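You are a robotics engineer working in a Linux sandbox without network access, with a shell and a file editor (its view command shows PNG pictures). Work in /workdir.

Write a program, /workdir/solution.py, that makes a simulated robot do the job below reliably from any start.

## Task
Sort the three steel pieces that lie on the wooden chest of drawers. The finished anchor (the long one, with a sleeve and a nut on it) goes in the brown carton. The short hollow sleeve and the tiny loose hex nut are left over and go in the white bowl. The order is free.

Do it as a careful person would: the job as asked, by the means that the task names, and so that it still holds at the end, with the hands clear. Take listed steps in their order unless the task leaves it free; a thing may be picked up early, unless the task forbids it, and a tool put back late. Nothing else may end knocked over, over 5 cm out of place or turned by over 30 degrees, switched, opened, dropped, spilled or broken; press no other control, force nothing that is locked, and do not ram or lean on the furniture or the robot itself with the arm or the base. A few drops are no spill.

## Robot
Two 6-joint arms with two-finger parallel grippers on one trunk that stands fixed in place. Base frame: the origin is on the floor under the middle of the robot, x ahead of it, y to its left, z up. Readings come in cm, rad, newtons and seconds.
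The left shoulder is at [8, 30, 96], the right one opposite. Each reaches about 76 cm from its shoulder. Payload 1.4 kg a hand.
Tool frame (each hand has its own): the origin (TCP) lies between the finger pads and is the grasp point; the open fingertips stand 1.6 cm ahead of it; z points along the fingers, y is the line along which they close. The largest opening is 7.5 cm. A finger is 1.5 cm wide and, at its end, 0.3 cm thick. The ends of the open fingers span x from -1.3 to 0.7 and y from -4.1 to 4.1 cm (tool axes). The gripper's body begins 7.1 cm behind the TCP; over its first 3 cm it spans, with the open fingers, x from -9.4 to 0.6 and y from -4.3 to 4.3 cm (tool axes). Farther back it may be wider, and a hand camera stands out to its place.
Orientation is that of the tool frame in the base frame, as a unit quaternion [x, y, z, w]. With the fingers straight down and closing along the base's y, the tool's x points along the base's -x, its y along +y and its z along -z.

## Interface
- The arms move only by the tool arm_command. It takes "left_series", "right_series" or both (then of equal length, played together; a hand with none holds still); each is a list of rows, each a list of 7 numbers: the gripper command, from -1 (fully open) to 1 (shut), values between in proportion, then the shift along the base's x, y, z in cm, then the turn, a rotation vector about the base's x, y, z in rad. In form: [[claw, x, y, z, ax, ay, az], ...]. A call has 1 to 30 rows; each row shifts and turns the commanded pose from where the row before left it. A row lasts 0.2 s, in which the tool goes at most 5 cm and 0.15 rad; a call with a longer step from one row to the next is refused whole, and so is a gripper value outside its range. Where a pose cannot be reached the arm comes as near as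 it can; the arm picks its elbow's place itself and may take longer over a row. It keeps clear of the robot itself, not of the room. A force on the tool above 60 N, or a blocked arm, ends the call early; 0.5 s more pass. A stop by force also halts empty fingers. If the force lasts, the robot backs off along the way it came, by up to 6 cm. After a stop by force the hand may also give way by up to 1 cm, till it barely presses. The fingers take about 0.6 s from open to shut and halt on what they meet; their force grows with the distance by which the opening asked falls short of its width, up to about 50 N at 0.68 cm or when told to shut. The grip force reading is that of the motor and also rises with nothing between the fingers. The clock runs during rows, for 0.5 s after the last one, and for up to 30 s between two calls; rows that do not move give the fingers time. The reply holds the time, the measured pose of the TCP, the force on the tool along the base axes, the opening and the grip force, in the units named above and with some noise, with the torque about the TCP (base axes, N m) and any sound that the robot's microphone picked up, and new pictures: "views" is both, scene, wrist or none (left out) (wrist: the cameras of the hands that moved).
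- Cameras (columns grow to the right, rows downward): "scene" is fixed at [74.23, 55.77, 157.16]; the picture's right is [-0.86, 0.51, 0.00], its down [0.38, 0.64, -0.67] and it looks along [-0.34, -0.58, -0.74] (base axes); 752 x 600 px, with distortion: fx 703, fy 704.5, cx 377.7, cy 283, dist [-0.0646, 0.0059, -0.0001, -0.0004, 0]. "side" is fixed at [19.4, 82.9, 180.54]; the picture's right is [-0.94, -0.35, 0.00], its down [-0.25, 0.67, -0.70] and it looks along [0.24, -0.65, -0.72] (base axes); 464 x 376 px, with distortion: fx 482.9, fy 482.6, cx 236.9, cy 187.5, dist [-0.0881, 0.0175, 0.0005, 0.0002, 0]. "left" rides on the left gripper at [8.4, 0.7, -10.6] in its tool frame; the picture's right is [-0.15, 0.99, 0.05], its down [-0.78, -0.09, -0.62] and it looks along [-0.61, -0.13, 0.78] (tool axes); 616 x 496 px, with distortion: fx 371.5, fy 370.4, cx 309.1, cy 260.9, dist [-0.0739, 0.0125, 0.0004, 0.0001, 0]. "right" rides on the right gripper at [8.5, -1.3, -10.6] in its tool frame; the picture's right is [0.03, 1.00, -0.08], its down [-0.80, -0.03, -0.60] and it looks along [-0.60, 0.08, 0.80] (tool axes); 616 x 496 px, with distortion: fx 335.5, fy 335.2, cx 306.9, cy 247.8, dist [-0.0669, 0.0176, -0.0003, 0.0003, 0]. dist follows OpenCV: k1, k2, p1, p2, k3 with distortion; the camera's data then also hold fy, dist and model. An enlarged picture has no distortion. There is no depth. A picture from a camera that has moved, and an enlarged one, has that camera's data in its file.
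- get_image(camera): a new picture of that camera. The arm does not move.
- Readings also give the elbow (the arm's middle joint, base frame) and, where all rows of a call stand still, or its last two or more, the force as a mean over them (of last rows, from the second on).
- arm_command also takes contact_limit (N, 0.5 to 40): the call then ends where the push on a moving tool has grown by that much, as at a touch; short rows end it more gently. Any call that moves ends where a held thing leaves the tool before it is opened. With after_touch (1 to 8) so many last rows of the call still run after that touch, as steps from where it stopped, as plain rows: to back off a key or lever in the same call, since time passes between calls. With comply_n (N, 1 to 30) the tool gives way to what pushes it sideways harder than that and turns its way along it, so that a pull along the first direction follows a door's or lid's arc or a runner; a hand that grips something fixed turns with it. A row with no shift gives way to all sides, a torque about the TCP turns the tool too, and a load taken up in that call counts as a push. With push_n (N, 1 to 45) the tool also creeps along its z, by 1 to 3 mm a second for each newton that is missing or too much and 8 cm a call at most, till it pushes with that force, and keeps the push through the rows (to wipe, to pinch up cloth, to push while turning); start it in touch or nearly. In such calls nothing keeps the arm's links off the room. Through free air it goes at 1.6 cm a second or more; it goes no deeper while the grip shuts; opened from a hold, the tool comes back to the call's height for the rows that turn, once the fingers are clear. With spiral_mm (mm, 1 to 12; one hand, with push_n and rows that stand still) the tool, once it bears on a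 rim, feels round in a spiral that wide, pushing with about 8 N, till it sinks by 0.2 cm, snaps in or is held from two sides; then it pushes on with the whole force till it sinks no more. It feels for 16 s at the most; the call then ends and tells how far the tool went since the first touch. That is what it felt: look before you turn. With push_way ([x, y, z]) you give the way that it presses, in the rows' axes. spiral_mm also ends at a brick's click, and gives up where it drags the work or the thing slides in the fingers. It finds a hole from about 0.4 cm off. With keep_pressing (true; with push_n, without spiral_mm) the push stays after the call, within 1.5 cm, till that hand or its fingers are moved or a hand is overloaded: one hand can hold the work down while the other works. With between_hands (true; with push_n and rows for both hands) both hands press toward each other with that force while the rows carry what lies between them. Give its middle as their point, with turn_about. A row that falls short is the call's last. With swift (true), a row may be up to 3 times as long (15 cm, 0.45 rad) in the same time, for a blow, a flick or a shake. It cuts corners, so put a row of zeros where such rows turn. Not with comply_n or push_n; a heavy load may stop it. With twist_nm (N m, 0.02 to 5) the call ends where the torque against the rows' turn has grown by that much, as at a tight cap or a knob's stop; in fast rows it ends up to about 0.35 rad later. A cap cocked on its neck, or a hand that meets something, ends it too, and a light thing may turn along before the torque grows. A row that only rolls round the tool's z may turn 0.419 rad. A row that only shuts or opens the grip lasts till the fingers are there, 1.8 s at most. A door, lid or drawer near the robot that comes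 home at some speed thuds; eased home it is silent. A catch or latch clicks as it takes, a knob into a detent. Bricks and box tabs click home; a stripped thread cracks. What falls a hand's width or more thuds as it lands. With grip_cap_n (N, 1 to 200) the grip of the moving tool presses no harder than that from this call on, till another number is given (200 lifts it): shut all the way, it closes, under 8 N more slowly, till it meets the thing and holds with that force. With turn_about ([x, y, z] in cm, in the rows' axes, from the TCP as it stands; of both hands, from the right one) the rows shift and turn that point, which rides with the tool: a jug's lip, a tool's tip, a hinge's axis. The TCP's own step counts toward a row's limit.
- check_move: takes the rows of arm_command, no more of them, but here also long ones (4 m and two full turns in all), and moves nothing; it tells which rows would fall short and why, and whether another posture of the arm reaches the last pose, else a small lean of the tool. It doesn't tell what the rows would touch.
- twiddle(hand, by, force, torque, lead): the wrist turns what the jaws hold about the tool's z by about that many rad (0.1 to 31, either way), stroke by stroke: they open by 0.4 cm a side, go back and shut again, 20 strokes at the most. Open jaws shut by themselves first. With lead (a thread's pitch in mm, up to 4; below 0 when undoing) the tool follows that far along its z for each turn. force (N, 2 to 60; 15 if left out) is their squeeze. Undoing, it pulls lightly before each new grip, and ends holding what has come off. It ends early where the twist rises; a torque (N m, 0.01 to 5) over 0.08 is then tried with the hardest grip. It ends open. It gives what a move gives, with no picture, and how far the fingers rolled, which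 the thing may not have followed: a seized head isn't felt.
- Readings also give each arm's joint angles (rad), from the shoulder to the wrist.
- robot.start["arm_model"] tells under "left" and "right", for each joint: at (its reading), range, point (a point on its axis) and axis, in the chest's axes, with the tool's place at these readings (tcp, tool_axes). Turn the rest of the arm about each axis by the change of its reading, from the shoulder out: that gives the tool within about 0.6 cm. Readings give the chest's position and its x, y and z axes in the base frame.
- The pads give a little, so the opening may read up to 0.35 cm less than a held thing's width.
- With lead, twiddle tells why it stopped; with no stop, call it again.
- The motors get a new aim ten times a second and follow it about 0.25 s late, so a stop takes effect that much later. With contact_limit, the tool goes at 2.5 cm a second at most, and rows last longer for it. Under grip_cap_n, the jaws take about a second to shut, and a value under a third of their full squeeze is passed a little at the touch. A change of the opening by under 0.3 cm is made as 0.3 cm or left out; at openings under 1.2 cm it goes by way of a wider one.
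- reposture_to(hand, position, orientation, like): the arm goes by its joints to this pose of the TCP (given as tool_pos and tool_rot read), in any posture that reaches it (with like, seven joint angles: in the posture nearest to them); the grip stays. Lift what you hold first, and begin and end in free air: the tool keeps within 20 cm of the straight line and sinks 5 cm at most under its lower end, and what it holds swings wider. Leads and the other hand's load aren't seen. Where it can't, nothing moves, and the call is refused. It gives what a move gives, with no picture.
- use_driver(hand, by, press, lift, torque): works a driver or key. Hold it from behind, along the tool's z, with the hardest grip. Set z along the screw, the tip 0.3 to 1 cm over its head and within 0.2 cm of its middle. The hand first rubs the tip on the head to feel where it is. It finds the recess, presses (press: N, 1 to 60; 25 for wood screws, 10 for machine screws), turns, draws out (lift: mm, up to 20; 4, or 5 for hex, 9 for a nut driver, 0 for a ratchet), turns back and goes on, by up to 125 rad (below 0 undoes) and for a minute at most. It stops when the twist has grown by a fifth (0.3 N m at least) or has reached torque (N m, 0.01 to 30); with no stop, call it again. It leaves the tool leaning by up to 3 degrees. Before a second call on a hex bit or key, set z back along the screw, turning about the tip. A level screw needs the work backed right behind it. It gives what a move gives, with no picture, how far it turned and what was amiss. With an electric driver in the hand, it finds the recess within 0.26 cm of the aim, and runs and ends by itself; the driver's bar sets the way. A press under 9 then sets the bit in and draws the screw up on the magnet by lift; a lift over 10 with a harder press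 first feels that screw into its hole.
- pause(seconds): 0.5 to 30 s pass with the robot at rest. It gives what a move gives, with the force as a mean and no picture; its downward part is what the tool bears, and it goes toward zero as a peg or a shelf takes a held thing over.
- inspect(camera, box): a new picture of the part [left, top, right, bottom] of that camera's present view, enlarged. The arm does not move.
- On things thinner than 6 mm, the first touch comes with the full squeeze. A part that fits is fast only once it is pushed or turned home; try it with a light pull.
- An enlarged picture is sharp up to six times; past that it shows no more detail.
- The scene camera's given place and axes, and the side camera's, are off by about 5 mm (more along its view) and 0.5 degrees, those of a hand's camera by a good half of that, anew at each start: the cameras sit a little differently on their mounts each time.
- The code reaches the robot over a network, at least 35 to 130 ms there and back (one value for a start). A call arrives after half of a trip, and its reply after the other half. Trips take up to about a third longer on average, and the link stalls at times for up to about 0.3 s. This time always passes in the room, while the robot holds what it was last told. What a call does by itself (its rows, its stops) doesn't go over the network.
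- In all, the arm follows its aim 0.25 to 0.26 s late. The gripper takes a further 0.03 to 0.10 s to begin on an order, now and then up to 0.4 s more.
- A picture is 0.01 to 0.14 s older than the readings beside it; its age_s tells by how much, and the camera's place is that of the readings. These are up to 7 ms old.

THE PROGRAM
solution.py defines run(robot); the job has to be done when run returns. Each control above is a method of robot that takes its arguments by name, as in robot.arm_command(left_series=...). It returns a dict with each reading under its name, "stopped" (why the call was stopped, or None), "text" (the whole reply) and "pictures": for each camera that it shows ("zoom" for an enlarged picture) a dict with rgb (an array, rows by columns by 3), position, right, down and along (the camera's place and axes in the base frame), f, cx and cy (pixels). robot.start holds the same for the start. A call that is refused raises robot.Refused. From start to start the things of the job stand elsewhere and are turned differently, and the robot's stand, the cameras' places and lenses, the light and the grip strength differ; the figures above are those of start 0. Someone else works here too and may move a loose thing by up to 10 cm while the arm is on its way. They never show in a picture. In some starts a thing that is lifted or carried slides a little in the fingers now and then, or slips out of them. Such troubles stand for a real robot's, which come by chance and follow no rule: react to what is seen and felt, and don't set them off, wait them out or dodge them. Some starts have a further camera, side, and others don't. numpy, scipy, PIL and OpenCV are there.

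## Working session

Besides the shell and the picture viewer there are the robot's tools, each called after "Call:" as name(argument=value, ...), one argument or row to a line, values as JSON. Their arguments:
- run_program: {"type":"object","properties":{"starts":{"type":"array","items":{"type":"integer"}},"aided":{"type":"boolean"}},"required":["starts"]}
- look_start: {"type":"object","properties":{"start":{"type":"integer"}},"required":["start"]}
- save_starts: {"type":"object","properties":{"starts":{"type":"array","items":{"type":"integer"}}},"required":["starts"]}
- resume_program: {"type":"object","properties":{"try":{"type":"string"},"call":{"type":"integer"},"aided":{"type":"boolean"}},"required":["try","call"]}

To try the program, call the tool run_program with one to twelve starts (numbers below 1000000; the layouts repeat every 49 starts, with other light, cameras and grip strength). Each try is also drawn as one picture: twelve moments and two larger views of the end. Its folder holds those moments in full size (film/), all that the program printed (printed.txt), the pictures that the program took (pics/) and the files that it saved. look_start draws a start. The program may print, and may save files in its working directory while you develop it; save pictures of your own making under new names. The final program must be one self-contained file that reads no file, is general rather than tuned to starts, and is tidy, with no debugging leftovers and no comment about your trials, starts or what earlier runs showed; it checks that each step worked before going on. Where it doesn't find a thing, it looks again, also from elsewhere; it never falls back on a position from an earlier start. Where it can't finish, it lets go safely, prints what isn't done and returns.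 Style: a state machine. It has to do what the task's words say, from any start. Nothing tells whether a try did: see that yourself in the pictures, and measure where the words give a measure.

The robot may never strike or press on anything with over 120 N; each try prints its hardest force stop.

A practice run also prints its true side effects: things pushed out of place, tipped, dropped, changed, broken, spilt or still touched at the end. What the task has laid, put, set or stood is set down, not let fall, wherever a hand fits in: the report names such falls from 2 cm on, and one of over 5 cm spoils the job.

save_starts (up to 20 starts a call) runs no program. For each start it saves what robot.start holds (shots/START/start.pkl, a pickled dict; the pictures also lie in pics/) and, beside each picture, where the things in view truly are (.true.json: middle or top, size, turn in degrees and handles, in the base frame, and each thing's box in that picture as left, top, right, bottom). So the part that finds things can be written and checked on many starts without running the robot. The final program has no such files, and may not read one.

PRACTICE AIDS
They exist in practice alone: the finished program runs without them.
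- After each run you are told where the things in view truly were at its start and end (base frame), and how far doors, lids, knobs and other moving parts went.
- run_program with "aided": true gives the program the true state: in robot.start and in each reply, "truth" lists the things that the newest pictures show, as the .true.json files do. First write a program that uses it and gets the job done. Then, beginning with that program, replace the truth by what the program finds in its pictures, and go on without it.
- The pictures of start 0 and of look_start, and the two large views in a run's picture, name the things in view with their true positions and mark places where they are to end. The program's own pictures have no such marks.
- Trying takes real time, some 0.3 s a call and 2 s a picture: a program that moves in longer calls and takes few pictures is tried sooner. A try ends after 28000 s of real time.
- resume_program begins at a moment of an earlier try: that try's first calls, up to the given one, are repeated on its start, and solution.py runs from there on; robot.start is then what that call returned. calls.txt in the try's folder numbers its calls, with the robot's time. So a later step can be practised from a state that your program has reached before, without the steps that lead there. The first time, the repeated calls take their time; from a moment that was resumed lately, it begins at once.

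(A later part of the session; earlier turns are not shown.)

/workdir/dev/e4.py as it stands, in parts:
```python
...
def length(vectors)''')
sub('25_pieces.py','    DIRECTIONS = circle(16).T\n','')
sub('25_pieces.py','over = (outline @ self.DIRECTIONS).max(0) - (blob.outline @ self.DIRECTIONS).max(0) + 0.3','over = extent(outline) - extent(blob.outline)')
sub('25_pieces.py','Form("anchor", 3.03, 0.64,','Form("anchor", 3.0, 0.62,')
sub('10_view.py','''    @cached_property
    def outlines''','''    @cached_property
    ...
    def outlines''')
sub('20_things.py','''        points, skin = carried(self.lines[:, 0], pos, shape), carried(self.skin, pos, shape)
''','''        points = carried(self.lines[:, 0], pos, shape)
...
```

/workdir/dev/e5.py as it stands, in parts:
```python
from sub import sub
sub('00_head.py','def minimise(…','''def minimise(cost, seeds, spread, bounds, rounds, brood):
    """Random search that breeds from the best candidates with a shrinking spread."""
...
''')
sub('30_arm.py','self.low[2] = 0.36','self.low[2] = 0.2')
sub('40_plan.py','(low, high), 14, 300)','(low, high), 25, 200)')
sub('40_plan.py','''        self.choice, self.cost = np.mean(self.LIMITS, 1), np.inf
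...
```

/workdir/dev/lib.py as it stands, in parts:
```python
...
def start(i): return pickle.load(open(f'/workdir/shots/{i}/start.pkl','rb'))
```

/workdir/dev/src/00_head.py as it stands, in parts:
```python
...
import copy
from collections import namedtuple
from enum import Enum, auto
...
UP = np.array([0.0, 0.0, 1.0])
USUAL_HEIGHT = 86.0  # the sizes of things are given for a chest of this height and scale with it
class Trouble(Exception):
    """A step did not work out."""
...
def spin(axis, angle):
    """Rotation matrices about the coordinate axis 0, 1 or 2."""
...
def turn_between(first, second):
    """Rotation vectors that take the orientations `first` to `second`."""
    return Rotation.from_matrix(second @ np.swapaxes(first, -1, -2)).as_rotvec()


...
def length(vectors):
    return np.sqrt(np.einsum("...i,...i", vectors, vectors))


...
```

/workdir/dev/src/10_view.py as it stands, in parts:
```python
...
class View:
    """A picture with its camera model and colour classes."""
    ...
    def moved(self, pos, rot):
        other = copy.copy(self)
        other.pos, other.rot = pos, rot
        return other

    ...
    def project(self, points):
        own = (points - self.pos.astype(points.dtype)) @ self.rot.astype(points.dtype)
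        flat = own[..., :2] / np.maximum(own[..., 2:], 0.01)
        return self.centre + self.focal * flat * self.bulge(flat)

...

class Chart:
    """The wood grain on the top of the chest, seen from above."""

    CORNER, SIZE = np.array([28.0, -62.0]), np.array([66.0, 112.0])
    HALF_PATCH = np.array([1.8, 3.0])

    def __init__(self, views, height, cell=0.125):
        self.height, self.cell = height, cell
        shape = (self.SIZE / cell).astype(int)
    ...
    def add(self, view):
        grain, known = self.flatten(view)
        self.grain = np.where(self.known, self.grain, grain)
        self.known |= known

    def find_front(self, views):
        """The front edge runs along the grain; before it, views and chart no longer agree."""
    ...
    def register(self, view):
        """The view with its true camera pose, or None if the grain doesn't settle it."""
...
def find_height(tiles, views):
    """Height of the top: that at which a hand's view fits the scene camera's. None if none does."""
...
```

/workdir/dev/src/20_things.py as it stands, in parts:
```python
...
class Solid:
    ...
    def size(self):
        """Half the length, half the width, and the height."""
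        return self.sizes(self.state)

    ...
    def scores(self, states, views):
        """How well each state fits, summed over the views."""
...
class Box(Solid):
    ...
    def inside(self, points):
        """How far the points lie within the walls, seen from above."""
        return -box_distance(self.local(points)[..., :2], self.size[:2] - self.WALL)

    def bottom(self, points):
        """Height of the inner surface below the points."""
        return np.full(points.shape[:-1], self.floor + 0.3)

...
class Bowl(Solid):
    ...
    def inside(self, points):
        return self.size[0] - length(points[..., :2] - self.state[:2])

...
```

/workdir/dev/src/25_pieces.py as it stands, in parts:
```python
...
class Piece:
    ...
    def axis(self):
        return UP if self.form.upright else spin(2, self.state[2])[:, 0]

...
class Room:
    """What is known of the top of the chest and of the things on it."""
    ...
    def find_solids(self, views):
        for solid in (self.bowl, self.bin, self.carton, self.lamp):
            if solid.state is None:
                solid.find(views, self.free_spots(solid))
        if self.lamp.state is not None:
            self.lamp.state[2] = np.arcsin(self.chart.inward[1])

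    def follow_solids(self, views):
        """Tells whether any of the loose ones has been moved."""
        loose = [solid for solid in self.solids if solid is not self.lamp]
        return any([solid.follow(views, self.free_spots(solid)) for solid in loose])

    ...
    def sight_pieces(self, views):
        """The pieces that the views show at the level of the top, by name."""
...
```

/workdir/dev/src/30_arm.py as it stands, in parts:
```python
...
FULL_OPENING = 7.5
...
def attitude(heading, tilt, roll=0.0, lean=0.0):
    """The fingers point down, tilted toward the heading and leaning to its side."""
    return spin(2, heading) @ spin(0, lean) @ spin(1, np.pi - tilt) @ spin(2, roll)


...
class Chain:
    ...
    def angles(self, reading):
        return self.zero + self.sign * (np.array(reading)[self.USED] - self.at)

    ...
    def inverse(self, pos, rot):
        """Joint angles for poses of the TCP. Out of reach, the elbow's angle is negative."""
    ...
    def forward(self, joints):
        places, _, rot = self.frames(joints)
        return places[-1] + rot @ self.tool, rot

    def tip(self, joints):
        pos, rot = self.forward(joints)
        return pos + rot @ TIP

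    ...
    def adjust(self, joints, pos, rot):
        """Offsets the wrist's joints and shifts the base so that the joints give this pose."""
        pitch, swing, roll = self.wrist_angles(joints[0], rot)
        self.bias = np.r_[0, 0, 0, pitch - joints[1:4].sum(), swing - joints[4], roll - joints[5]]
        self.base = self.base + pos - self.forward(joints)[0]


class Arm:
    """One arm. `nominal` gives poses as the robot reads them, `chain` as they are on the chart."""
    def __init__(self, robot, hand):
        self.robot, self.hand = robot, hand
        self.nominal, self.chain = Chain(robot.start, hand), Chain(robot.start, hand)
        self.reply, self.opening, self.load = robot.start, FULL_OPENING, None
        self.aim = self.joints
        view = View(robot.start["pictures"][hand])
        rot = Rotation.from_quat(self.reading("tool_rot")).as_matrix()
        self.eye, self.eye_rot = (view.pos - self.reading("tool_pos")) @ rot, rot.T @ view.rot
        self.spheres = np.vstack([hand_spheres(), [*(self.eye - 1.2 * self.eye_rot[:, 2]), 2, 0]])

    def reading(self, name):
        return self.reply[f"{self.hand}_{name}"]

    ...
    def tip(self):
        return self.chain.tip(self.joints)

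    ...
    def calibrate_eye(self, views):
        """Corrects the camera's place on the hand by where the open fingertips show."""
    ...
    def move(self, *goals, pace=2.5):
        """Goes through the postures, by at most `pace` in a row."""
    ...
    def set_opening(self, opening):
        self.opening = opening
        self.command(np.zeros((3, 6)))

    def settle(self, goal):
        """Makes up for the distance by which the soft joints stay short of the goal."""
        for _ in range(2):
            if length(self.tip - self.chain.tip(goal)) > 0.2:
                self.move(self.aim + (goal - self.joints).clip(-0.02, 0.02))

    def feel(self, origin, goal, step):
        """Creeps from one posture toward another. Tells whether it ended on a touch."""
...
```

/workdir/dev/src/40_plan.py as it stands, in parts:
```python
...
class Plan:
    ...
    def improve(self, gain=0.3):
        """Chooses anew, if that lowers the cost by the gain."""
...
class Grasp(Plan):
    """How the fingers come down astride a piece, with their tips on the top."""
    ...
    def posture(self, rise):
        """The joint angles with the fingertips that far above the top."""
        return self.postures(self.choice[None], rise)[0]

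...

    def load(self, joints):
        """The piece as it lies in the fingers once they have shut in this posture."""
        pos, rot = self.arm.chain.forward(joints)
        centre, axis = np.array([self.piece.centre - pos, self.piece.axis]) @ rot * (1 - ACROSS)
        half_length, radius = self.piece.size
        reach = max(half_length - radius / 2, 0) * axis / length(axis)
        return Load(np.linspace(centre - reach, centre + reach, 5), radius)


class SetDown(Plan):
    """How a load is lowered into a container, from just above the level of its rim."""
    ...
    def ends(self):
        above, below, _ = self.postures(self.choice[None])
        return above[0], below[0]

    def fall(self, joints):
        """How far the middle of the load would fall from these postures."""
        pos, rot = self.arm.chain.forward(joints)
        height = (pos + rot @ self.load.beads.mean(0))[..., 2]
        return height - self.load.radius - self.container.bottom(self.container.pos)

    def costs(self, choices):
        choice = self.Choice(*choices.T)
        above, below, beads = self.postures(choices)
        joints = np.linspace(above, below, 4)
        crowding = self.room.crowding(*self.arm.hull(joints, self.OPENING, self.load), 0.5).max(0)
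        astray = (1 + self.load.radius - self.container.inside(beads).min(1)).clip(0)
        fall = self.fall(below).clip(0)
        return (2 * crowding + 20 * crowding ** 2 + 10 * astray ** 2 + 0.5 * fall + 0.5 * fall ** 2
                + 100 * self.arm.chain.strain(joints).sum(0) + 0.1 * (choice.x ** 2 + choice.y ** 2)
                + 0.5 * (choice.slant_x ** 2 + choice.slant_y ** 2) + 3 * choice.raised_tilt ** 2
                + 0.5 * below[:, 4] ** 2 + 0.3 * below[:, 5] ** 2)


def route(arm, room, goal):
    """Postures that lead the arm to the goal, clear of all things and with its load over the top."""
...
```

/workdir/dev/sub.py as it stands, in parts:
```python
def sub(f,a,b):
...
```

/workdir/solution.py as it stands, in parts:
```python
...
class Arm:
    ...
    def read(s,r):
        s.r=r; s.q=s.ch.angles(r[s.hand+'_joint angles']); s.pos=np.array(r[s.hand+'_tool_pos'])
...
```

```bash
cd /workdir/dev; cat > src/50_job.py <<'E'
# ---------------------------------------------------------------------------------------------
# The job
# ---------------------------------------------------------------------------------------------

# Postures high before the chest: the turn toward the middle, then shoulder, elbow and wrist.
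PARKED = (0.0, -0.35, 1.55, 1.68)
WATCHING = (0.24, -0.13, 1.12, 1.7)
INWARD = (0.73, -0.1, 1.17, 1.7)
REACHING = (0.63, 0.3, 0.65, 1.7)

WORKPLACE = ((38, 88), (-46, 38))
TILES = [((x, x + 25), (y, y + 42)) for x in (34, 55) for y in (-42, -4)]
MOST_TROUBLES, MOST_TROUBLES_A_PIECE, MOST_SEARCHES = 30, 8, 2


class State(Enum):
    STOW = auto()
    SURVEY = auto()
    CHOOSE = auto()
    SEARCH = auto()
    APPROACH = auto()
    DESCEND = auto()
    GRIP = auto()
    CARRY = auto()
    SET_DOWN = auto()
    PUT_BACK = auto()
    WITHDRAW = auto()
    RECOVER = auto()
    END = auto()


class Job:
    """The state machine. Each state is the method of its name, which returns the next state."""

    def __init__(self, robot):
        self.left, self.right = self.arms = Arm(robot, "left"), Arm(robot, "right")
        self.cameras = [FixedCamera(robot, name)
                        for name in ("scene", "side") if name in robot.start["pictures"]]
        self.room = self.arm = self.name = self.grasp = self.lowering = None
        self.to_do = ["nut", "sleeve", "anchor"]
        self.troubles, self.searches = Counter(), 0

    def run(self):
        state = State.STOW
        while state is not State.END:
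            try:
                state = getattr(self, state.name.lower())()
            except Trouble as trouble:
                print(f"{state.name}: {trouble}")
                self.troubles[self.name] += 1
                state = State.RECOVER
        for name in self.to_do:
            print(f"Not done: the {name} is not known to be in the {self.destination(name)}.")
        if not self.to_do:
            print("Done: the anchor is in the carton, the sleeve and the nut are in the bowl.")

    @staticmethod
    def destination(name):
        return "carton" if name == "anchor" else "bowl"

    def container(self, name):
        return getattr(self.room, self.destination(name))

    def look(self, arm):
        """A picture from the hand, by which the arm also learns where it truly is."""
        view = arm.picture()
        fitted = self.room.chart.register(view)
        if fitted is not None:
            arm.calibrate(fitted)
        return fitted or view

    def look_around(self):
        return [self.look(arm) for arm in self.arms] + [c.picture(WORKPLACE) for c in self.cameras]

    def follow_piece(self, views):
        """Brings the pieces' places up to date; tells how far the one to be taken has moved."""
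        seen = self.room.sight_pieces(views)
        if self.name not in seen:
            raise Trouble(f"the {self.name} is no longer in sight")
        self.room.pieces.update({name: seen[name] for name in self.room.pieces if name in seen})
        before, self.grasp.piece = self.grasp.piece, seen[self.name]
        return length(seen[self.name].centre - before.centre)

    def stow(self):
        """Takes the hands out of the cameras' way: the left one up first, the right one back."""
        (x, y, z), _ = self.left.chain.forward(self.left.joints)
        raised = self.left.chain.inverse(np.array([x - 1, y, max(z, 101)]), attitude(0, 0.21))
        self.left.move(raised, self.left.station(PARKED))
        (x, y, z), _ = self.right.chain.forward(self.right.joints)
        drawn_back = self.right.chain.inverse(np.array([min(x, 27), y, z]), attitude(0, 0.05))
        self.right.move(drawn_back, self.right.station(PARKED))
        return State.SURVEY

    def survey(self):
        """Charts the top, calibrates the hands and finds the containers and obstacles."""
        tiles = [self.cameras[0].picture(tile) for tile in TILES]
        overviews = [camera.picture(WORKPLACE) for camera in self.cameras]
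        stations = (INWARD, REACHING, WATCHING) if self.troubles else (INWARD, WATCHING)
        shots = []
        for arm in (self.right, self.left):
            for station in stations:
                arm.move(arm.station(station))
                shots.append((arm, arm.joints, arm.picture()))
            arm.calibrate_eye([view for _, _, view in shots[-len(stations):]])
        height = find_height(tiles, [view for _, _, view in shots])
        if height is None:
            raise Trouble("the top of the chest was not found")
        chart, views = Chart(tiles, height), []
        for arm, joints, view in shots:
            fitted = chart.register(view.moved(*arm.camera_pose(joints)))
            if fitted is not None:
                arm.calibrate(fitted, joints)
                views.append(fitted)
        chart.find_front(views)
        views = [c.calibrate(view, chart) for c, view in zip(self.cameras, overviews)] + views
        for view in views:
            chart.add(view)
        room = Room(chart)
        room.find_solids(views)
        if room.carton.state is None or room.bowl.state is None:
            raise Trouble("the carton or the bowl was not found")
        if len(room.solids) < 4 and not self.troubles:
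            raise Trouble("the bin or the lamp was not found")
        self.room = room
        return State.CHOOSE

    def take_stock(self, views):
        """Notes which pieces lie where, and returns those that can be taken next."""
        self.room.follow_solids(views)
        self.room.pieces = {}
        for name, piece in self.room.sight_pieces(views).items():
            if self.container(name).holds(piece):
                self.to_do = [other for other in self.to_do if other != name]
            else:
                self.room.pieces[name] = piece
                self.to_do += [name] * (name not in self.to_do)
        return [name for name in self.to_do
                if name in self.room.pieces and self.troubles[name] < MOST_TROUBLES_A_PIECE]

    def plan(self, names):
        """Takes the piece that has given least trouble, with the arm that suits it."""
        self.name, self.searches = min(names, key=self.troubles.__getitem__), 0
        piece, container = self.room.pieces[self.name], self.container(self.name)
        options = []
        for arm in sorted(self.arms, key=lambda arm: length(arm.chain.base - piece.centre)):
            far = length((container.pos - arm.chain.base)[:2])
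            tilt = np.interp(far, (52, 66), (0.3, 0.45 if self.name == "nut" else 0.62))
            grasp = Grasp(arm, self.room, piece, tilt)
            lowering = SetDown(arm, self.room, container, grasp.load(grasp.posture(0)))
            options.append((grasp.cost + lowering.cost, arm, grasp, lowering))
            if options[-1][0] < 6:
                break
        _, self.arm, self.grasp, self.lowering = min(options, key=lambda option: option[0])
        return State.APPROACH

    def choose(self):
        """Checks what has been achieved and picks the next piece."""
        names = self.take_stock(self.look_around())
        if names:
            return self.plan(names)
        return State.SEARCH if self.to_do else State.END

    def search(self):
        """Looks for missing pieces from further places."""
        if self.searches == MOST_SEARCHES:
            return State.END
        self.searches += 1
        views = []
        for arm in self.arms:
            for station in (INWARD, REACHING, PARKED):
                arm.move(*route(arm, self.room, arm.station(station)))
                views.append(self.look(arm))
        views += [camera.picture(WORKPLACE) for camera in self.cameras]
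        for arm in self.arms:
            arm.move(arm.station(WATCHING))
        names = self.take_stock(views)
        return self.plan(names) if names else State.CHOOSE

    def approach(self):
        """Brings the hand over the piece, wherever that is by now."""
        arm, grasp = self.arm, self.grasp
        for _ in range(4):
            if grasp.cost > 30:
                raise Trouble(f"the hand can't get at the {self.name}")
            arm.opening = grasp.opening
            arm.move(*route(arm, self.room, grasp.posture(Grasp.HOVER)))
            views = self.look_around()
            self.room.follow_solids(views)
            self.follow_piece(views)
            grasp.improve()
            if arm.is_near(grasp.posture(Grasp.HOVER)):
                return State.DESCEND
        raise Trouble(f"the hand did not come to rest over the {self.name}")

    def descend(self):
        """Sets the fingertips down on the top, one on each side of the piece."""
        arm, grasp = self.arm, self.grasp
        arm.opening = grasp.opening
        for attempt in range(4):
            arm.move(grasp.posture(Grasp.NEAR), pace=1.2)
            arm.settle(grasp.posture(Grasp.NEAR))
            if self.follow_piece([self.look(arm)]) > 1.2:
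                break
            touched = arm.feel(grasp.posture(Grasp.NEAR), grasp.posture(-1.0), 0.35)
            if self.follow_piece([self.look(arm)]) > 1.2:
                break
            if touched and grasp.miss(arm.joints) < 1 + 0.3 * attempt:
                return State.GRIP
        raise Trouble(f"the {self.name} is not between the fingers")

    def grip(self):
        arm = self.arm
        arm.move(arm.shifted(arm.aim, 0.5 * UP))  # eases the pressure on the top
        arm.set_opening(0)
        if not arm.holding:
            raise Trouble(f"the fingers missed the {self.name}")
        arm.load = self.lowering.load = self.grasp.load(arm.joints)
        del self.room.pieces[self.name]
        self.lowering.improve()
        arm.move(self.grasp.posture(Grasp.NEAR), pace=1.0)
        return State.CARRY

    def check_load(self):
        if not self.arm.holding:
            raise Trouble(f"the {self.name} slipped out")

    def carry(self):
        """Brings the piece over its container, wherever that is by now."""
        arm, lowering = self.arm, self.lowering
        for _ in range(4):
            self.check_load()
            arm.move(*route(arm, self.room, lowering.ends()[0]))
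            self.room.follow_solids(self.look_around())
            lowering.improve()
            if arm.is_near(lowering.ends()[0]):
                return State.SET_DOWN
        raise Trouble(f"the hand did not come to rest over the {self.destination(self.name)}")

    def set_down(self):
        """Lowers the piece as far as it goes, and lets go of it."""
        arm, lowering = self.arm, self.lowering
        above, below = lowering.ends()
        arm.move(above, pace=1.0)
        arm.settle(above)
        if not arm.feel(above, below, 0.7):
            arm.feel(below, arm.shifted(below, -UP), 0.35)
        self.check_load()
        if lowering.fall(arm.joints) > lowering.fall(below) + 1.6:
            raise Trouble(f"the {self.name} met something on its way down")
        arm.set_opening(SetDown.OPENING)
        arm.load = None
        self.to_do.remove(self.name)
        arm.move(below, above, pace=1.0)
        return State.WITHDRAW

    def put_back(self):
        """Lays the piece down again where it was taken."""
        arm, near = self.arm, self.grasp.posture(Grasp.NEAR)
        arm.move(*route(arm, self.room, near))
        arm.feel(near, self.grasp.posture(-1.0), 0.35)
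        arm.set_opening(SetDown.OPENING)
        arm.load = None
        arm.move(near, pace=1.0)
        return State.WITHDRAW

    def withdraw(self):
        self.arm.move(*route(self.arm, self.room, self.arm.station(WATCHING)))
        self.arm.set_opening(FULL_OPENING)
        return State.CHOOSE

    def recover(self):
        """Frees the hand after a trouble, and goes on with the piece or looks for it anew."""
        if self.room is None:
            return State.STOW if self.troubles[None] < 3 else State.END
        if sum(self.troubles.values()) > MOST_TROUBLES:
            return State.END
        arm = self.arm
        if not arm.holding:
            arm.load = None
            arm.set_opening(max(arm.opening, SetDown.OPENING))
        arm.move(arm.shifted(arm.joints, 2.5 * UP), pace=1.0)
        if not arm.holding:
            return State.WITHDRAW
        return State.CARRY if self.troubles[self.name] < MOST_TROUBLES_A_PIECE else State.PUT_BACK


def run(robot):
    Job(robot).run()
E
cat > e6.py <<'E'
from sub import sub
sub('00_head.py','from collections import namedtuple','from collections import Counter, namedtuple')
sub('10_view.py','class Chart:','''class FixedCamera:
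    """A camera in the room, whose enlarged pictures are used."""

    def __init__(self, robot, name):
        self.robot, self.name = robot, name
        self.whole = View(robot.start["pictures"][name])
        self.pos, self.turn = self.whole.pos, np.eye(3)

    def picture(self, area):
        """An enlarged picture of the area (ranges of x and y) of the top."""
        corners = [(x, y, USUAL_HEIGHT) for x in area[0] for y in area[1]]
        last = np.array(self.whole.light.shape[::-1]) - 1
        pixels = self.whole.project(np.array(corners))
        box = np.r_[pixels.min(0).clip(0, last - 60), pixels.max(0).clip(60, last)]
        reply = self.robot.inspect(camera=self.name, box=box.astype(int).tolist())
        view = View(reply["pictures"]["zoom"])
        return view.moved(self.pos, self.turn @ view.rot)

    def calibrate(self, view, chart):
        """Corrects the camera's pose by the chart, and returns the view corrected likewise."""
        fitted = chart.register(view) or view
        self.pos, self.turn = fitted.pos, fitted.rot @ view.rot.T @ self.turn
        return fitted


class Chart:''')
sub('20_things.py','''    def bottom(self, points):
        """Height''','''    def holds(self, piece):
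        return self.inside(piece.centre) > 0

    def bottom(self, points):
        """Height''')
sub('20_things.py','''    def bottom(self, points):
        out =''','''    def holds(self, piece):
        return self.inside(piece.centre) > 0.6 * self.size[0]

    def bottom(self, points):
        out =''')
sub('30_arm.py','    def picture(self):…    def calibrate_eye','''    def station(self, angles):
        """The posture with the given angles, the first of which turns toward the robot's middle."""
        return np.r_[angles, 0, 0] * [-np.sign(self.nominal.base[1]), 1, 1, 1, 1, 1]

    def shifted(self, joints, shift):
        pos, rot = self.chain.forward(joints)
        goal = self.chain.inverse(pos + shift, rot)
        lack = max(self.chain.low[2] - goal[2], 0)  # out of reach, the arm points the right way
        return goal + lack * np.array([0, -0.5, 1, -0.5, 0, 0])

    def is_near(self, goal):
        (here, there), rot = self.chain.forward(np.array([self.joints, goal]))
        return length(there - here) < 2.5 and length(turn_between(*rot)) < 0.2

    def camera_pose(self, joints):
        pos, rot = self.chain.forward(joints)
        return pos + rot @ self.eye, rot @ self.eye_rot

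    def picture(self):
        view = View(self.robot.get_image(camera=self.hand)["pictures"][self.hand])
        return view.moved(*self.camera_pose(self.joints))

    def calibrate(self, view, joints):
        """Takes the camera's pose in the view as the true one for these joint angles."""
        rot = view.rot @ self.eye_rot.T
        self.chain.adjust(joints, view.pos - rot @ self.eye, rot)

''')
sub('50_job.py','arm.calibrate(fitted)\n','arm.calibrate(fitted, arm.joints)\n')
sub('40_plan.py','''    def load(self, joints):''','''    def miss(self, joints):
        """How far the fingertips are from their place, as a multiple of what does no harm."""
        offset = self.arm.chain.tip(joints) - self.arm.chain.tip(self.posture(0))
        ahead = 0.25 + 0.2 * self.piece.size[0] * (not self.piece.form.upright)
        return abs(offset @ spin(2, self.Choice(*self.choice).heading) / [ahead, 0.7, 0.5]).max()

    def load(self, joints):''')
sub('40_plan.py','2 * crowding + 20 * crowding ** 2 + 10','2 * crowding + 100 * crowding ** 3 + 10')
sub('25_pieces.py','''        return UP if self.form.upright else spin(2, self.state[2])[:, 0]''','''        return UP if self.form.upright else spin(2, np.arctan(np.tan(self.state[2])))[:, 0]''')
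E
python e6.py
cat > rec.py <<'E'


# ---- development recorder ----
import pickle as _pk, time as _tm, traceback as _tb
_LOG=[]; _TXT=[]
def _say(*a): _TXT.append(' '.join(str(x) for x in a))
class _Rec:
    def __init__(s,robot,drop=()):
        s._r=robot; s.start=dict(robot.start); s.Refused=robot.Refused; s.n=0
        s.start['pictures']={k:v for k,v in robot.start['pictures'].items() if k not in drop}; _LOG.append(('start',{},s.start))
    def __getattr__(s,name):
        def f(**kw):
            r=getattr(s._r,name)(**kw); _LOG.append((name,kw,r)); return r
        return f
def _wrap(cls,name,after,before=lambda *a,**k:None):
    old=getattr(cls,name)
    def new(s,*a,**k):
        b=before(s,*a,**k); r=old(s,*a,**k); after(s,r,b,*a,**k); return r
    setattr(cls,name,new)
def _hooks():
    np.set_printoptions(suppress=True,linewidth=220,precision=2)
    for st in State:
        if hasattr(Job,st.name.lower()): _wrap(Job,st.name.lower(),lambda *a:None,lambda s,st=st:_say(f'== {st.name} {s.name} call {len(_LOG)} t={_LOG[-1][2].get("time_s")}'))
    _wrap(Arm,'calibrate',lambda s,r,b,v,q:_say(f' [{len(_LOG)-1}] cal',s.hand,'tip',s.chain.tip(q),'d',s.chain.tip(q)-b[0],'rot',np.degrees(turn_between(b[1],s.chain.forward(q)[1]))),lambda s,v,q:(s.chain.tip(q),s.chain.forward(q)[1]))
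    _wrap(Arm,'calibrate_eye',lambda s,r,b,v:_say(' eye',s.hand,s.eye-b),lambda s,v:s.eye.copy())
    cnt=[]
    _wrap(Chart,'align',lambda s,r,b,*a:cnt.append(int(r[1])))
    _wrap(Chart,'register',lambda s,r,b,*a:_say(f' [{len(_LOG)-1}] reg',cnt[2::3],'FAILED'*(r is None)) if r is None or len(cnt)>3 or cnt[-1]<70 else None,lambda *a:cnt.clear())
    _wrap(Room,'find_solids',lambda s,r,b,v:_say(' h',round(s.chart.height,2),'front',s.chart.front,s.chart.inward,*[f'\n  {t.name} {t.state} {t.scores(t.state[None],v)}' for t in s.solids]))
    _wrap(Solid,'follow',lambda s,r,b,*a:r and _say(' MOVED',s.name,b[:3],s.state[:3],s.scores(np.array([b,s.state]),a[0])),lambda s,*a:s.state.copy())
    _wrap(Room,'sight_pieces',lambda s,r,b,*a:_say(' seen',*[f"{n}{'^'*p.form.upright} {p.state} {p.support:.2f}" for n,p in r.items()]))
    _wrap(Plan,'improve',lambda s,r,b,*a:_say(' plan',type(s).__name__,s.arm.hand,s.choice,round(s.cost,2),*(['fall',round(s.fall(s.ends()[1]),2)] if isinstance(s,SetDown) else [])))
    _wrap(Arm,'feel',lambda s,r,b,o,g,*a,**k:_say(' feel',r,'calls',b,len(_LOG)-1,'tip',s.tip,'goal',s.chain.tip(g),'lag',(1000*(s.aim-s.joints)).round(),'w',s.reading('grip_width')),lambda *a,**k:len(_LOG))
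    _wrap(Arm,'set_opening',lambda s,r,b,w:_say(' opening',round(w,2),s.reading('grip_width'),s.reading('finger_force')))
    _wrap(Grasp,'miss',lambda s,r,b,q:_say(' miss',round(r,2),s.arm.chain.tip(q)-s.arm.chain.tip(s.posture(0))))
_run=run
def run(robot):
    _hooks(); t=_tm.process_time()
    try: _run(_Rec(robot,DROP))
    except Exception: _say(_tb.format_exc()); print(_tb.format_exc()[-600:])
    finally:
        open('trace.txt','w').write('\n'.join(_TXT)+'\n')
        if SAVE: _pk.dump(_LOG,open('log.pkl','wb'))
        print('cpu',round(_tm.process_time()-t))
E
cat > build.sh <<'E'
#!/bin/bash
# build.sh [final|dev|noside]
cd /workdir/dev
cat src/*.py > ../solution.py
if [ "$1" != final ]; then cat rec.py >> ../solution.py; echo "SAVE=True" >> ../solution.py
  if [ "$1" = noside ]; then echo "DROP=('side',)" >> ../solution.py; else echo "DROP=()" >> ../solution.py; fi; fi
python -c "exec(open('/workdir/solution.py').read())" && wc -l ../solution.py
E
chmod +x build.sh; ./build.sh dev; python - <<'E'
import pickle
L=pickle.load(open('/workdir/runs/004_start2/log.pkl','rb')); print(L[3]['r'].keys()); print(L[3]['r']['text'][:1200]); print([e['r']['pictures']['zoom']['rgb'].shape for e in L if e['tag']=='tile'])
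E
```

```text
1437 ../solution.py
dict_keys(['stopped', 'text', 'time_s', 'left_tool_pos', 'left_tool_rot', 'left_ft_force', 'left_torque', 'left_grip_width', 'left_finger_force', 'left_joint angles', 'left_elbow', 'right_tool_pos', 'right_tool_rot', 'right_ft_force', 'right_torque', 'right_grip_width', 'right_finger_force', 'right_joint angles', 'right_elbow', "right joints allow a turn about the tool's z of", 'chest position', 'chest axes', 'truth', 'pictures'])
time_s: 5.7
left_tool_pos: [25.31, 29.99, 108.12]
left_tool_rot: [-0.002, 0.991, -0.001, 0.135]
left_ft_force: [1.8, -1.1, 1.6]
left_torque: [-0.05, -0.05, 0.02]
left_grip_width: 7.51
left_finger_force: 0.0
left_joint angles: [-0.002, -0.288, 0.0, 1.642, 1.518, 1.571, 0.002]
left_elbow: [0.51, 30.01, 121.3]
right_tool_pos: [25.02, -29.98, 88.54]
right_tool_rot: [-0.004, 1.0, -0.003, -0.004]
right_ft_force: [4.4, 0.4, 0.5]
right_torque: [-0.03, 0.01, -0.02]
right_grip_width: 7.51
right_finger_force: 0.0
right_joint angles: [0.005, -0.061, 0.0, 2.272, 0.939, 1.576, -0.002]
right_elbow: [6.39, -29.99, 122.31]
right joints allow a turn about the tool's z of: [2.269, -2.269]
chest position: [0.01, 0.0, 96.0]
chest axes: [[1.0, 0.0, 0.0], [0.0, 1.0, 0.0], [0.0, 0.0, 1.0]]
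[(599, 752, 3), (599, 752, 3), (599, 752, 3), (599, 752, 3)]
```

Call:
run_program(
  starts=[3,13],
  aided=true,
)

```text
start 3: the program ran to its end; ended at 365 s after 391 calls; force stops 0; side effects: none; picture: runs/006_start3/film.png
truly, at the start (base frame, cm): finished anchor middle [47.0, 17.5, 93.4], turned -93.0 degrees; packing carton middle [63.9, 15.9, 95.5], turned -116.0 degrees; anchor sleeve middle [46.9, -23.2, 93.2], turned -93.0 degrees; cereal bowl middle [58.8, -5.0, 96.5], turned 91.0 degrees; hex nut middle [43.0, -13.3, 93.0], turned -120.0 degrees; parts bin middle [64.0, 37.1, 98.8], turned -88.0 degrees
truly, at the end (base frame, cm): finished anchor middle [63.8, 16.5, 93.8], turned -110.0 degrees; packing carton middle [64.0, 15.6, 95.5], turned -116.0 degrees; anchor sleeve middle [47.2, -22.9, 93.3], turned -94.0 degrees; cereal bowl middle [58.8, -5.0, 96.5], turned 91.0 degrees; hex nut middle [43.7, -13.1, 93.0], turned -97.0 degrees; parts bin middle [64.0, 37.1, 98.8], turned -88.0 degrees; desk lamp middle [66.0, -36.1, 117.0], turned -113.0 degrees
truly, parts that move: top chest drawer slides from 0 (shut) to 399 (open) mm: 0 at the start, 0 to 0 on the way, 0 at the end; desk lamp switch slides from 0 (shut) to 2 (open) mm: -0 at the start, -0 to -0 on the way, -0 at the end; second chest drawer slides from 0 (shut) to 399 (open) mm: 0 at the start, 0 to 0 on the way, 0 at the end
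SET_DOWN: the nut met something on its way down
SET_DOWN: the nut met something on its way down
SET_DOWN: the nut met something on its way down
SET_DOWN: the nut met something on its way down
SET_DOWN: the nut met something on its way down
SET_DOWN: the nut met something on its way down
SET_DOWN: the nut met something on its way down
SET_DOWN: the nut met something on its way down
SET_DOWN: the sleeve met something on its way down
SET_DOWN: the sleeve met something on its way down
SET_DOWN: the sleeve met something on its way down
SET_DOWN: the sleeve met something on its way down
SET_DOWN: the sleeve met something on its way down
SET_DOWN: the sleeve met something on its way down
SET_DOWN: the sleeve met something on its way down
SET_DOWN: the sleeve met something on its way down
Not done: the nut is not known to be in the bowl.
Not done: the sleeve is not known to be in the bowl.
cpu 97

start 13: the program ran to its end; ended at 390 s after 402 calls; force stops 0; side effects: none; picture: runs/006_start13/film.png
truly, at the start (base frame, cm): finished anchor middle [45.0, 17.9, 89.8], turned -91.0 degrees; packing carton middle [57.3, 17.6, 91.8], turned -122.0 degrees; anchor sleeve middle [46.8, -21.7, 89.7], turned -91.0 degrees; cereal bowl middle [59.3, -5.4, 92.6], turned -176.0 degrees; hex nut middle [43.6, -14.4, 89.4], turned 115.0 degrees; parts bin middle [57.8, 37.6, 96.0], turned -91.0 degrees; top chest drawer middle [55.2, 1.1, 75.6], slid to 0.0 (shut 0.0, open 38.9); desk lamp middle [66.0, -33.4, 112.8], turned -111.0 degrees; desk lamp switch middle [71.3, -40.6, 91.4], slid to -0.0 (shut 0.0, open 0.2)
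truly, at the end (base frame, cm): finished anchor middle [58.8, 16.5, 90.2], turned -51.0 degrees; packing carton middle [57.3, 17.6, 91.8], turned -122.0 degrees; anchor sleeve middle [47.0, -21.7, 89.7], turned -91.0 degrees; cereal bowl middle [59.3, -5.4, 92.6], turned -176.0 degrees; hex nut middle [43.6, -14.2, 89.4], turned 115.0 degrees; parts bin middle [57.8, 37.6, 96.0], turned -91.0 degrees; desk lamp middle [66.0, -33.4, 112.8], turned -111.0 degrees
truly, parts that move: top chest drawer slides from 0 (shut) to 389 (open) mm: 0 at the start, 0 to 0 on the way, 0 at the end; desk lamp switch slides from 0 (shut) to 2 (open) mm: -0 at the start, -0 to -0 on the way, -0 at the end; second chest drawer slides from 0 (shut) to 389 (open) mm: 0 at the start, 0 to 0 on the way, 0 at the end
SET_DOWN: the nut met something on its way down
SET_DOWN: the nut met something on its way down
SET_DOWN: the nut met something on its way down
SET_DOWN: the nut met something on its way down
SET_DOWN: the nut met something on its way down
SET_DOWN: the nut met something on its way down
SET_DOWN: the nut met something on its way down
SET_DOWN: the nut met something on its way down
SET_DOWN: the sleeve met something on its way down
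SET_DOWN: the sleeve met something on its way down
SET_DOWN: the sleeve met something on its way down
SET_DOWN: the sleeve met something on its way down
SET_DOWN: the sleeve met something on its way down
SET_DOWN: the sleeve met something on its way down
SET_DOWN: the sleeve met something on its way down
SET_DOWN: the sleeve met something on its way down
Not done: the nut is not known to be in the bowl.
Not done: the sleeve is not known to be in the bowl.
cpu 100
```

```bash
cd /workdir; head -62 runs/006_start13/trace.txt; ls runs/006_start13; du -sh runs/006_start13
```

```text
== STOW None call 1 t=0.0
== SURVEY None call 3 t=5.1
 eye right [-0.15  0.02  0.37]
 eye left [-0.15  0.02  0.33]
 [16] cal right tip [ 25.37 -13.39 109.13] d [-0.15 -0.62  0.37] rot [1.24 0.78 0.52]
 [16] cal right tip [ 31.56 -24.08 111.05] d [0.01 0.22 0.17] rot [0.35 0.07 0.15]
 [16] reg [0, 294] 
 [16] cal left tip [ 25.85  13.17 108.67] d [0.26 0.49 0.03] rot [ 2.96  2.6  -0.45]
 [16] cal left tip [ 31.05  23.21 110.22] d [-0.25 -0.23  0.  ] rot [-0.05  0.07 -0.48]
 h 89.84 front 37.875 [ 1.   -0.01] 
  bowl [59.27 -5.95 -0.18  0.96  0.    0.  ] [3.04] 
  bin [57.69 36.44  0.02  0.96 -0.03  0.08] [1.17] 
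  carton [57.06 16.96  1.04  0.98  0.    0.  ] [3.12] 
  lamp [ 75.94 -37.26  -0.01   0.96   0.     0.  ] [1.61]
== CHOOSE None call 17 t=None
 [17] cal left tip [ 31.05  23.19 110.22] d [ 0.01 -0.02  0.  ] rot [-0.01 -0.05 -0.  ]
 [18] cal right tip [ 31.53 -24.07 111.08] d [-0.03  0.01  0.03] rot [ 0.02  0.02 -0.16]
 seen anchor [44.86 17.04  0.08  1.  ] 2.07 nut^ [ 43.81 -15.     2.18   1.05] 3.42 sleeve [ 46.99 -22.26   0.01   1.04] 3.47
 plan Grasp right [ 0.41  0.37  0.    0.    4.    0.6  -0.  ] 0.0
 plan SetDown right [-0.   -0.   -1.9   0.46  0.64  0.   -0.06 -0.02  0.02] 0.0 fall 0.0
== APPROACH nut call 21 t=None
 [22] cal left tip [ 31.05  23.16 110.22] d [-0.   -0.03 -0.  ] rot [ 0.02 -0.01  0.02]
 [23] cal right tip [ 41.18 -16.51  96.91] d [ 0.03 -0.26  0.09] rot [0.03 0.02 0.02]
 seen anchor [44.87 17.04  0.08  1.  ] 2.06 nut^ [ 43.81 -15.03   0.41   1.05] 2.60 sleeve [ 46.97 -22.29   0.     1.04] 3.46
 plan Grasp right [ 0.41  0.37  0.    0.    4.    0.6  -0.  ] 0.0
== DESCEND nut call 26 t=None
 [28] cal right tip [ 43.64 -15.21  91.75] d [ 0.06 -0.14 -0.03] rot [-0.11 -0.03  0.17]
 seen sleeve [ 46.99 -22.3    0.     1.04] 0.95 nut^ [ 43.84 -15.02   0.07   1.05] 0.90
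 feel True calls 29 35 tip [ 43.89 -15.05  89.77] goal [ 43.61 -15.12  88.84] lag [-1.  9. 23. -9. -3.  4.] w 4.02
 [36] cal right tip [ 43.79 -14.82  89.88] d [-0.1   0.24  0.1 ] rot [-0.01 -0.02  0.12]
 seen nut^ [ 43.84 -14.99   0.18   1.04] 0.88 sleeve [ 46.99 -22.31  -0.     1.04] 0.97
 miss 1.09 [0.18 0.27 0.04]
 [40] cal right tip [ 43.49 -15.18  91.72] d [ 0.03  0.04 -0.03] rot [ 0.03 -0.06 -0.03]
 seen sleeve [ 46.98 -22.29   3.15   1.04] 0.94 nut^ [ 43.84 -14.99   0.49   1.05] 0.92
 feel True calls 41 45 tip [ 43.67 -15.1   91.28] goal [ 43.61 -15.09  88.84] lag [-3. 12.  0. -7.  0. -3.] w 4.02
 [46] cal right tip [ 43.61 -15.15  91.25] d [-0.05 -0.04 -0.03] rot [-0.05  0.15 -0.1 ]
 seen sleeve [ 46.98 -22.31  -0.     1.04] 0.97 nut^ [ 43.83 -14.99   0.34   1.05] 0.88
 miss 2.82 [ 0.01 -0.06  1.41]
 [50] cal right tip [ 43.79 -15.11  92.09] d [ 0.04 -0.03 -0.03] rot [ 0.05 -0.07  0.15]
 seen nut^ [ 43.83 -15.02   0.45   1.05] 0.89 sleeve [ 46.98 -22.29   0.01   1.04] 0.93
 feel True calls 51 60 tip [ 43.72 -15.17  89.78] goal [ 43.6  -15.12  88.84] lag [ 1. 30. 10. -8. -3.  2.] w 3.98
 [61] cal right tip [ 43.7  -15.19  89.9 ] d [-0.02 -0.03  0.12] rot [-0.18 -0.05 -0.2 ]
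 seen nut^ [ 43.83 -14.98   0.43   1.04] 0.87 sleeve [ 46.98 -22.31  -0.     1.04] 0.96
 miss 0.21 [ 0.1  -0.12  0.06]
== GRIP nut call 62 t=None
 opening 0 1.4 55.3
 plan SetDown right [ 0.01  0.   -1.54  0.45  0.66  0.   -0.04 -0.02  0.02] 0.0 fall 0.0
== CARRY nut call 65 t=63.0
 [66] cal left tip [ 31.07  23.18 110.2 ] d [ 0.02  0.02 -0.02] rot [-0.01 -0.01 -0.02]
 [67] reg [0, 61] 
 [67] cal right tip [58.68 -6.52 99.18] d [-0.02 -0.1  -0.43] rot [-0.2   0.57  0.09]
 plan SetDown right [ 0.01  0.   -1.54  0.45  0.66  0.   -0.04 -0.02  0.02] 0.0 fall 0.0
== SET_DOWN nut call 70 t=None
 feel True calls 71 72 tip [59.07 -6.02 98.68] goal [59.16 -6.   90.99] lag [  1.   6.   3. -14.   0.   4.] w 1.4
== RECOVER nut call 73 t=71.2
== CARRY nut call 74 t=72.4
 [75] cal left tip [ 31.07  23.15 110.19] d [-0.01 -0.02 -0.01] rot [ 0.01 -0.02  0.02]
 [76] reg [69] 
 [76] cal right tip [58.64 -6.38 99.82] d [ 0.04 -0.07  0.13] rot [ 0.28 -0.31  0.29]
 plan SetDown right [-0.    0.03 -1.07  0.47  0.66  0.   -0.02 -0.02  0.03] 0.0 fall 0.0
== SET_DOWN nut call 79 t=None
 feel True calls 82 85 tip [59.6  -5.82 96.04] goal [59.15 -5.97 90.99] lag [  2.   8. -27.  14.  -1.  -2.] w 1.4
calls.txt
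film
film.png
log.pkl
pics
printed.txt
solution.py
trace.txt
194M	runs/006_start13
```

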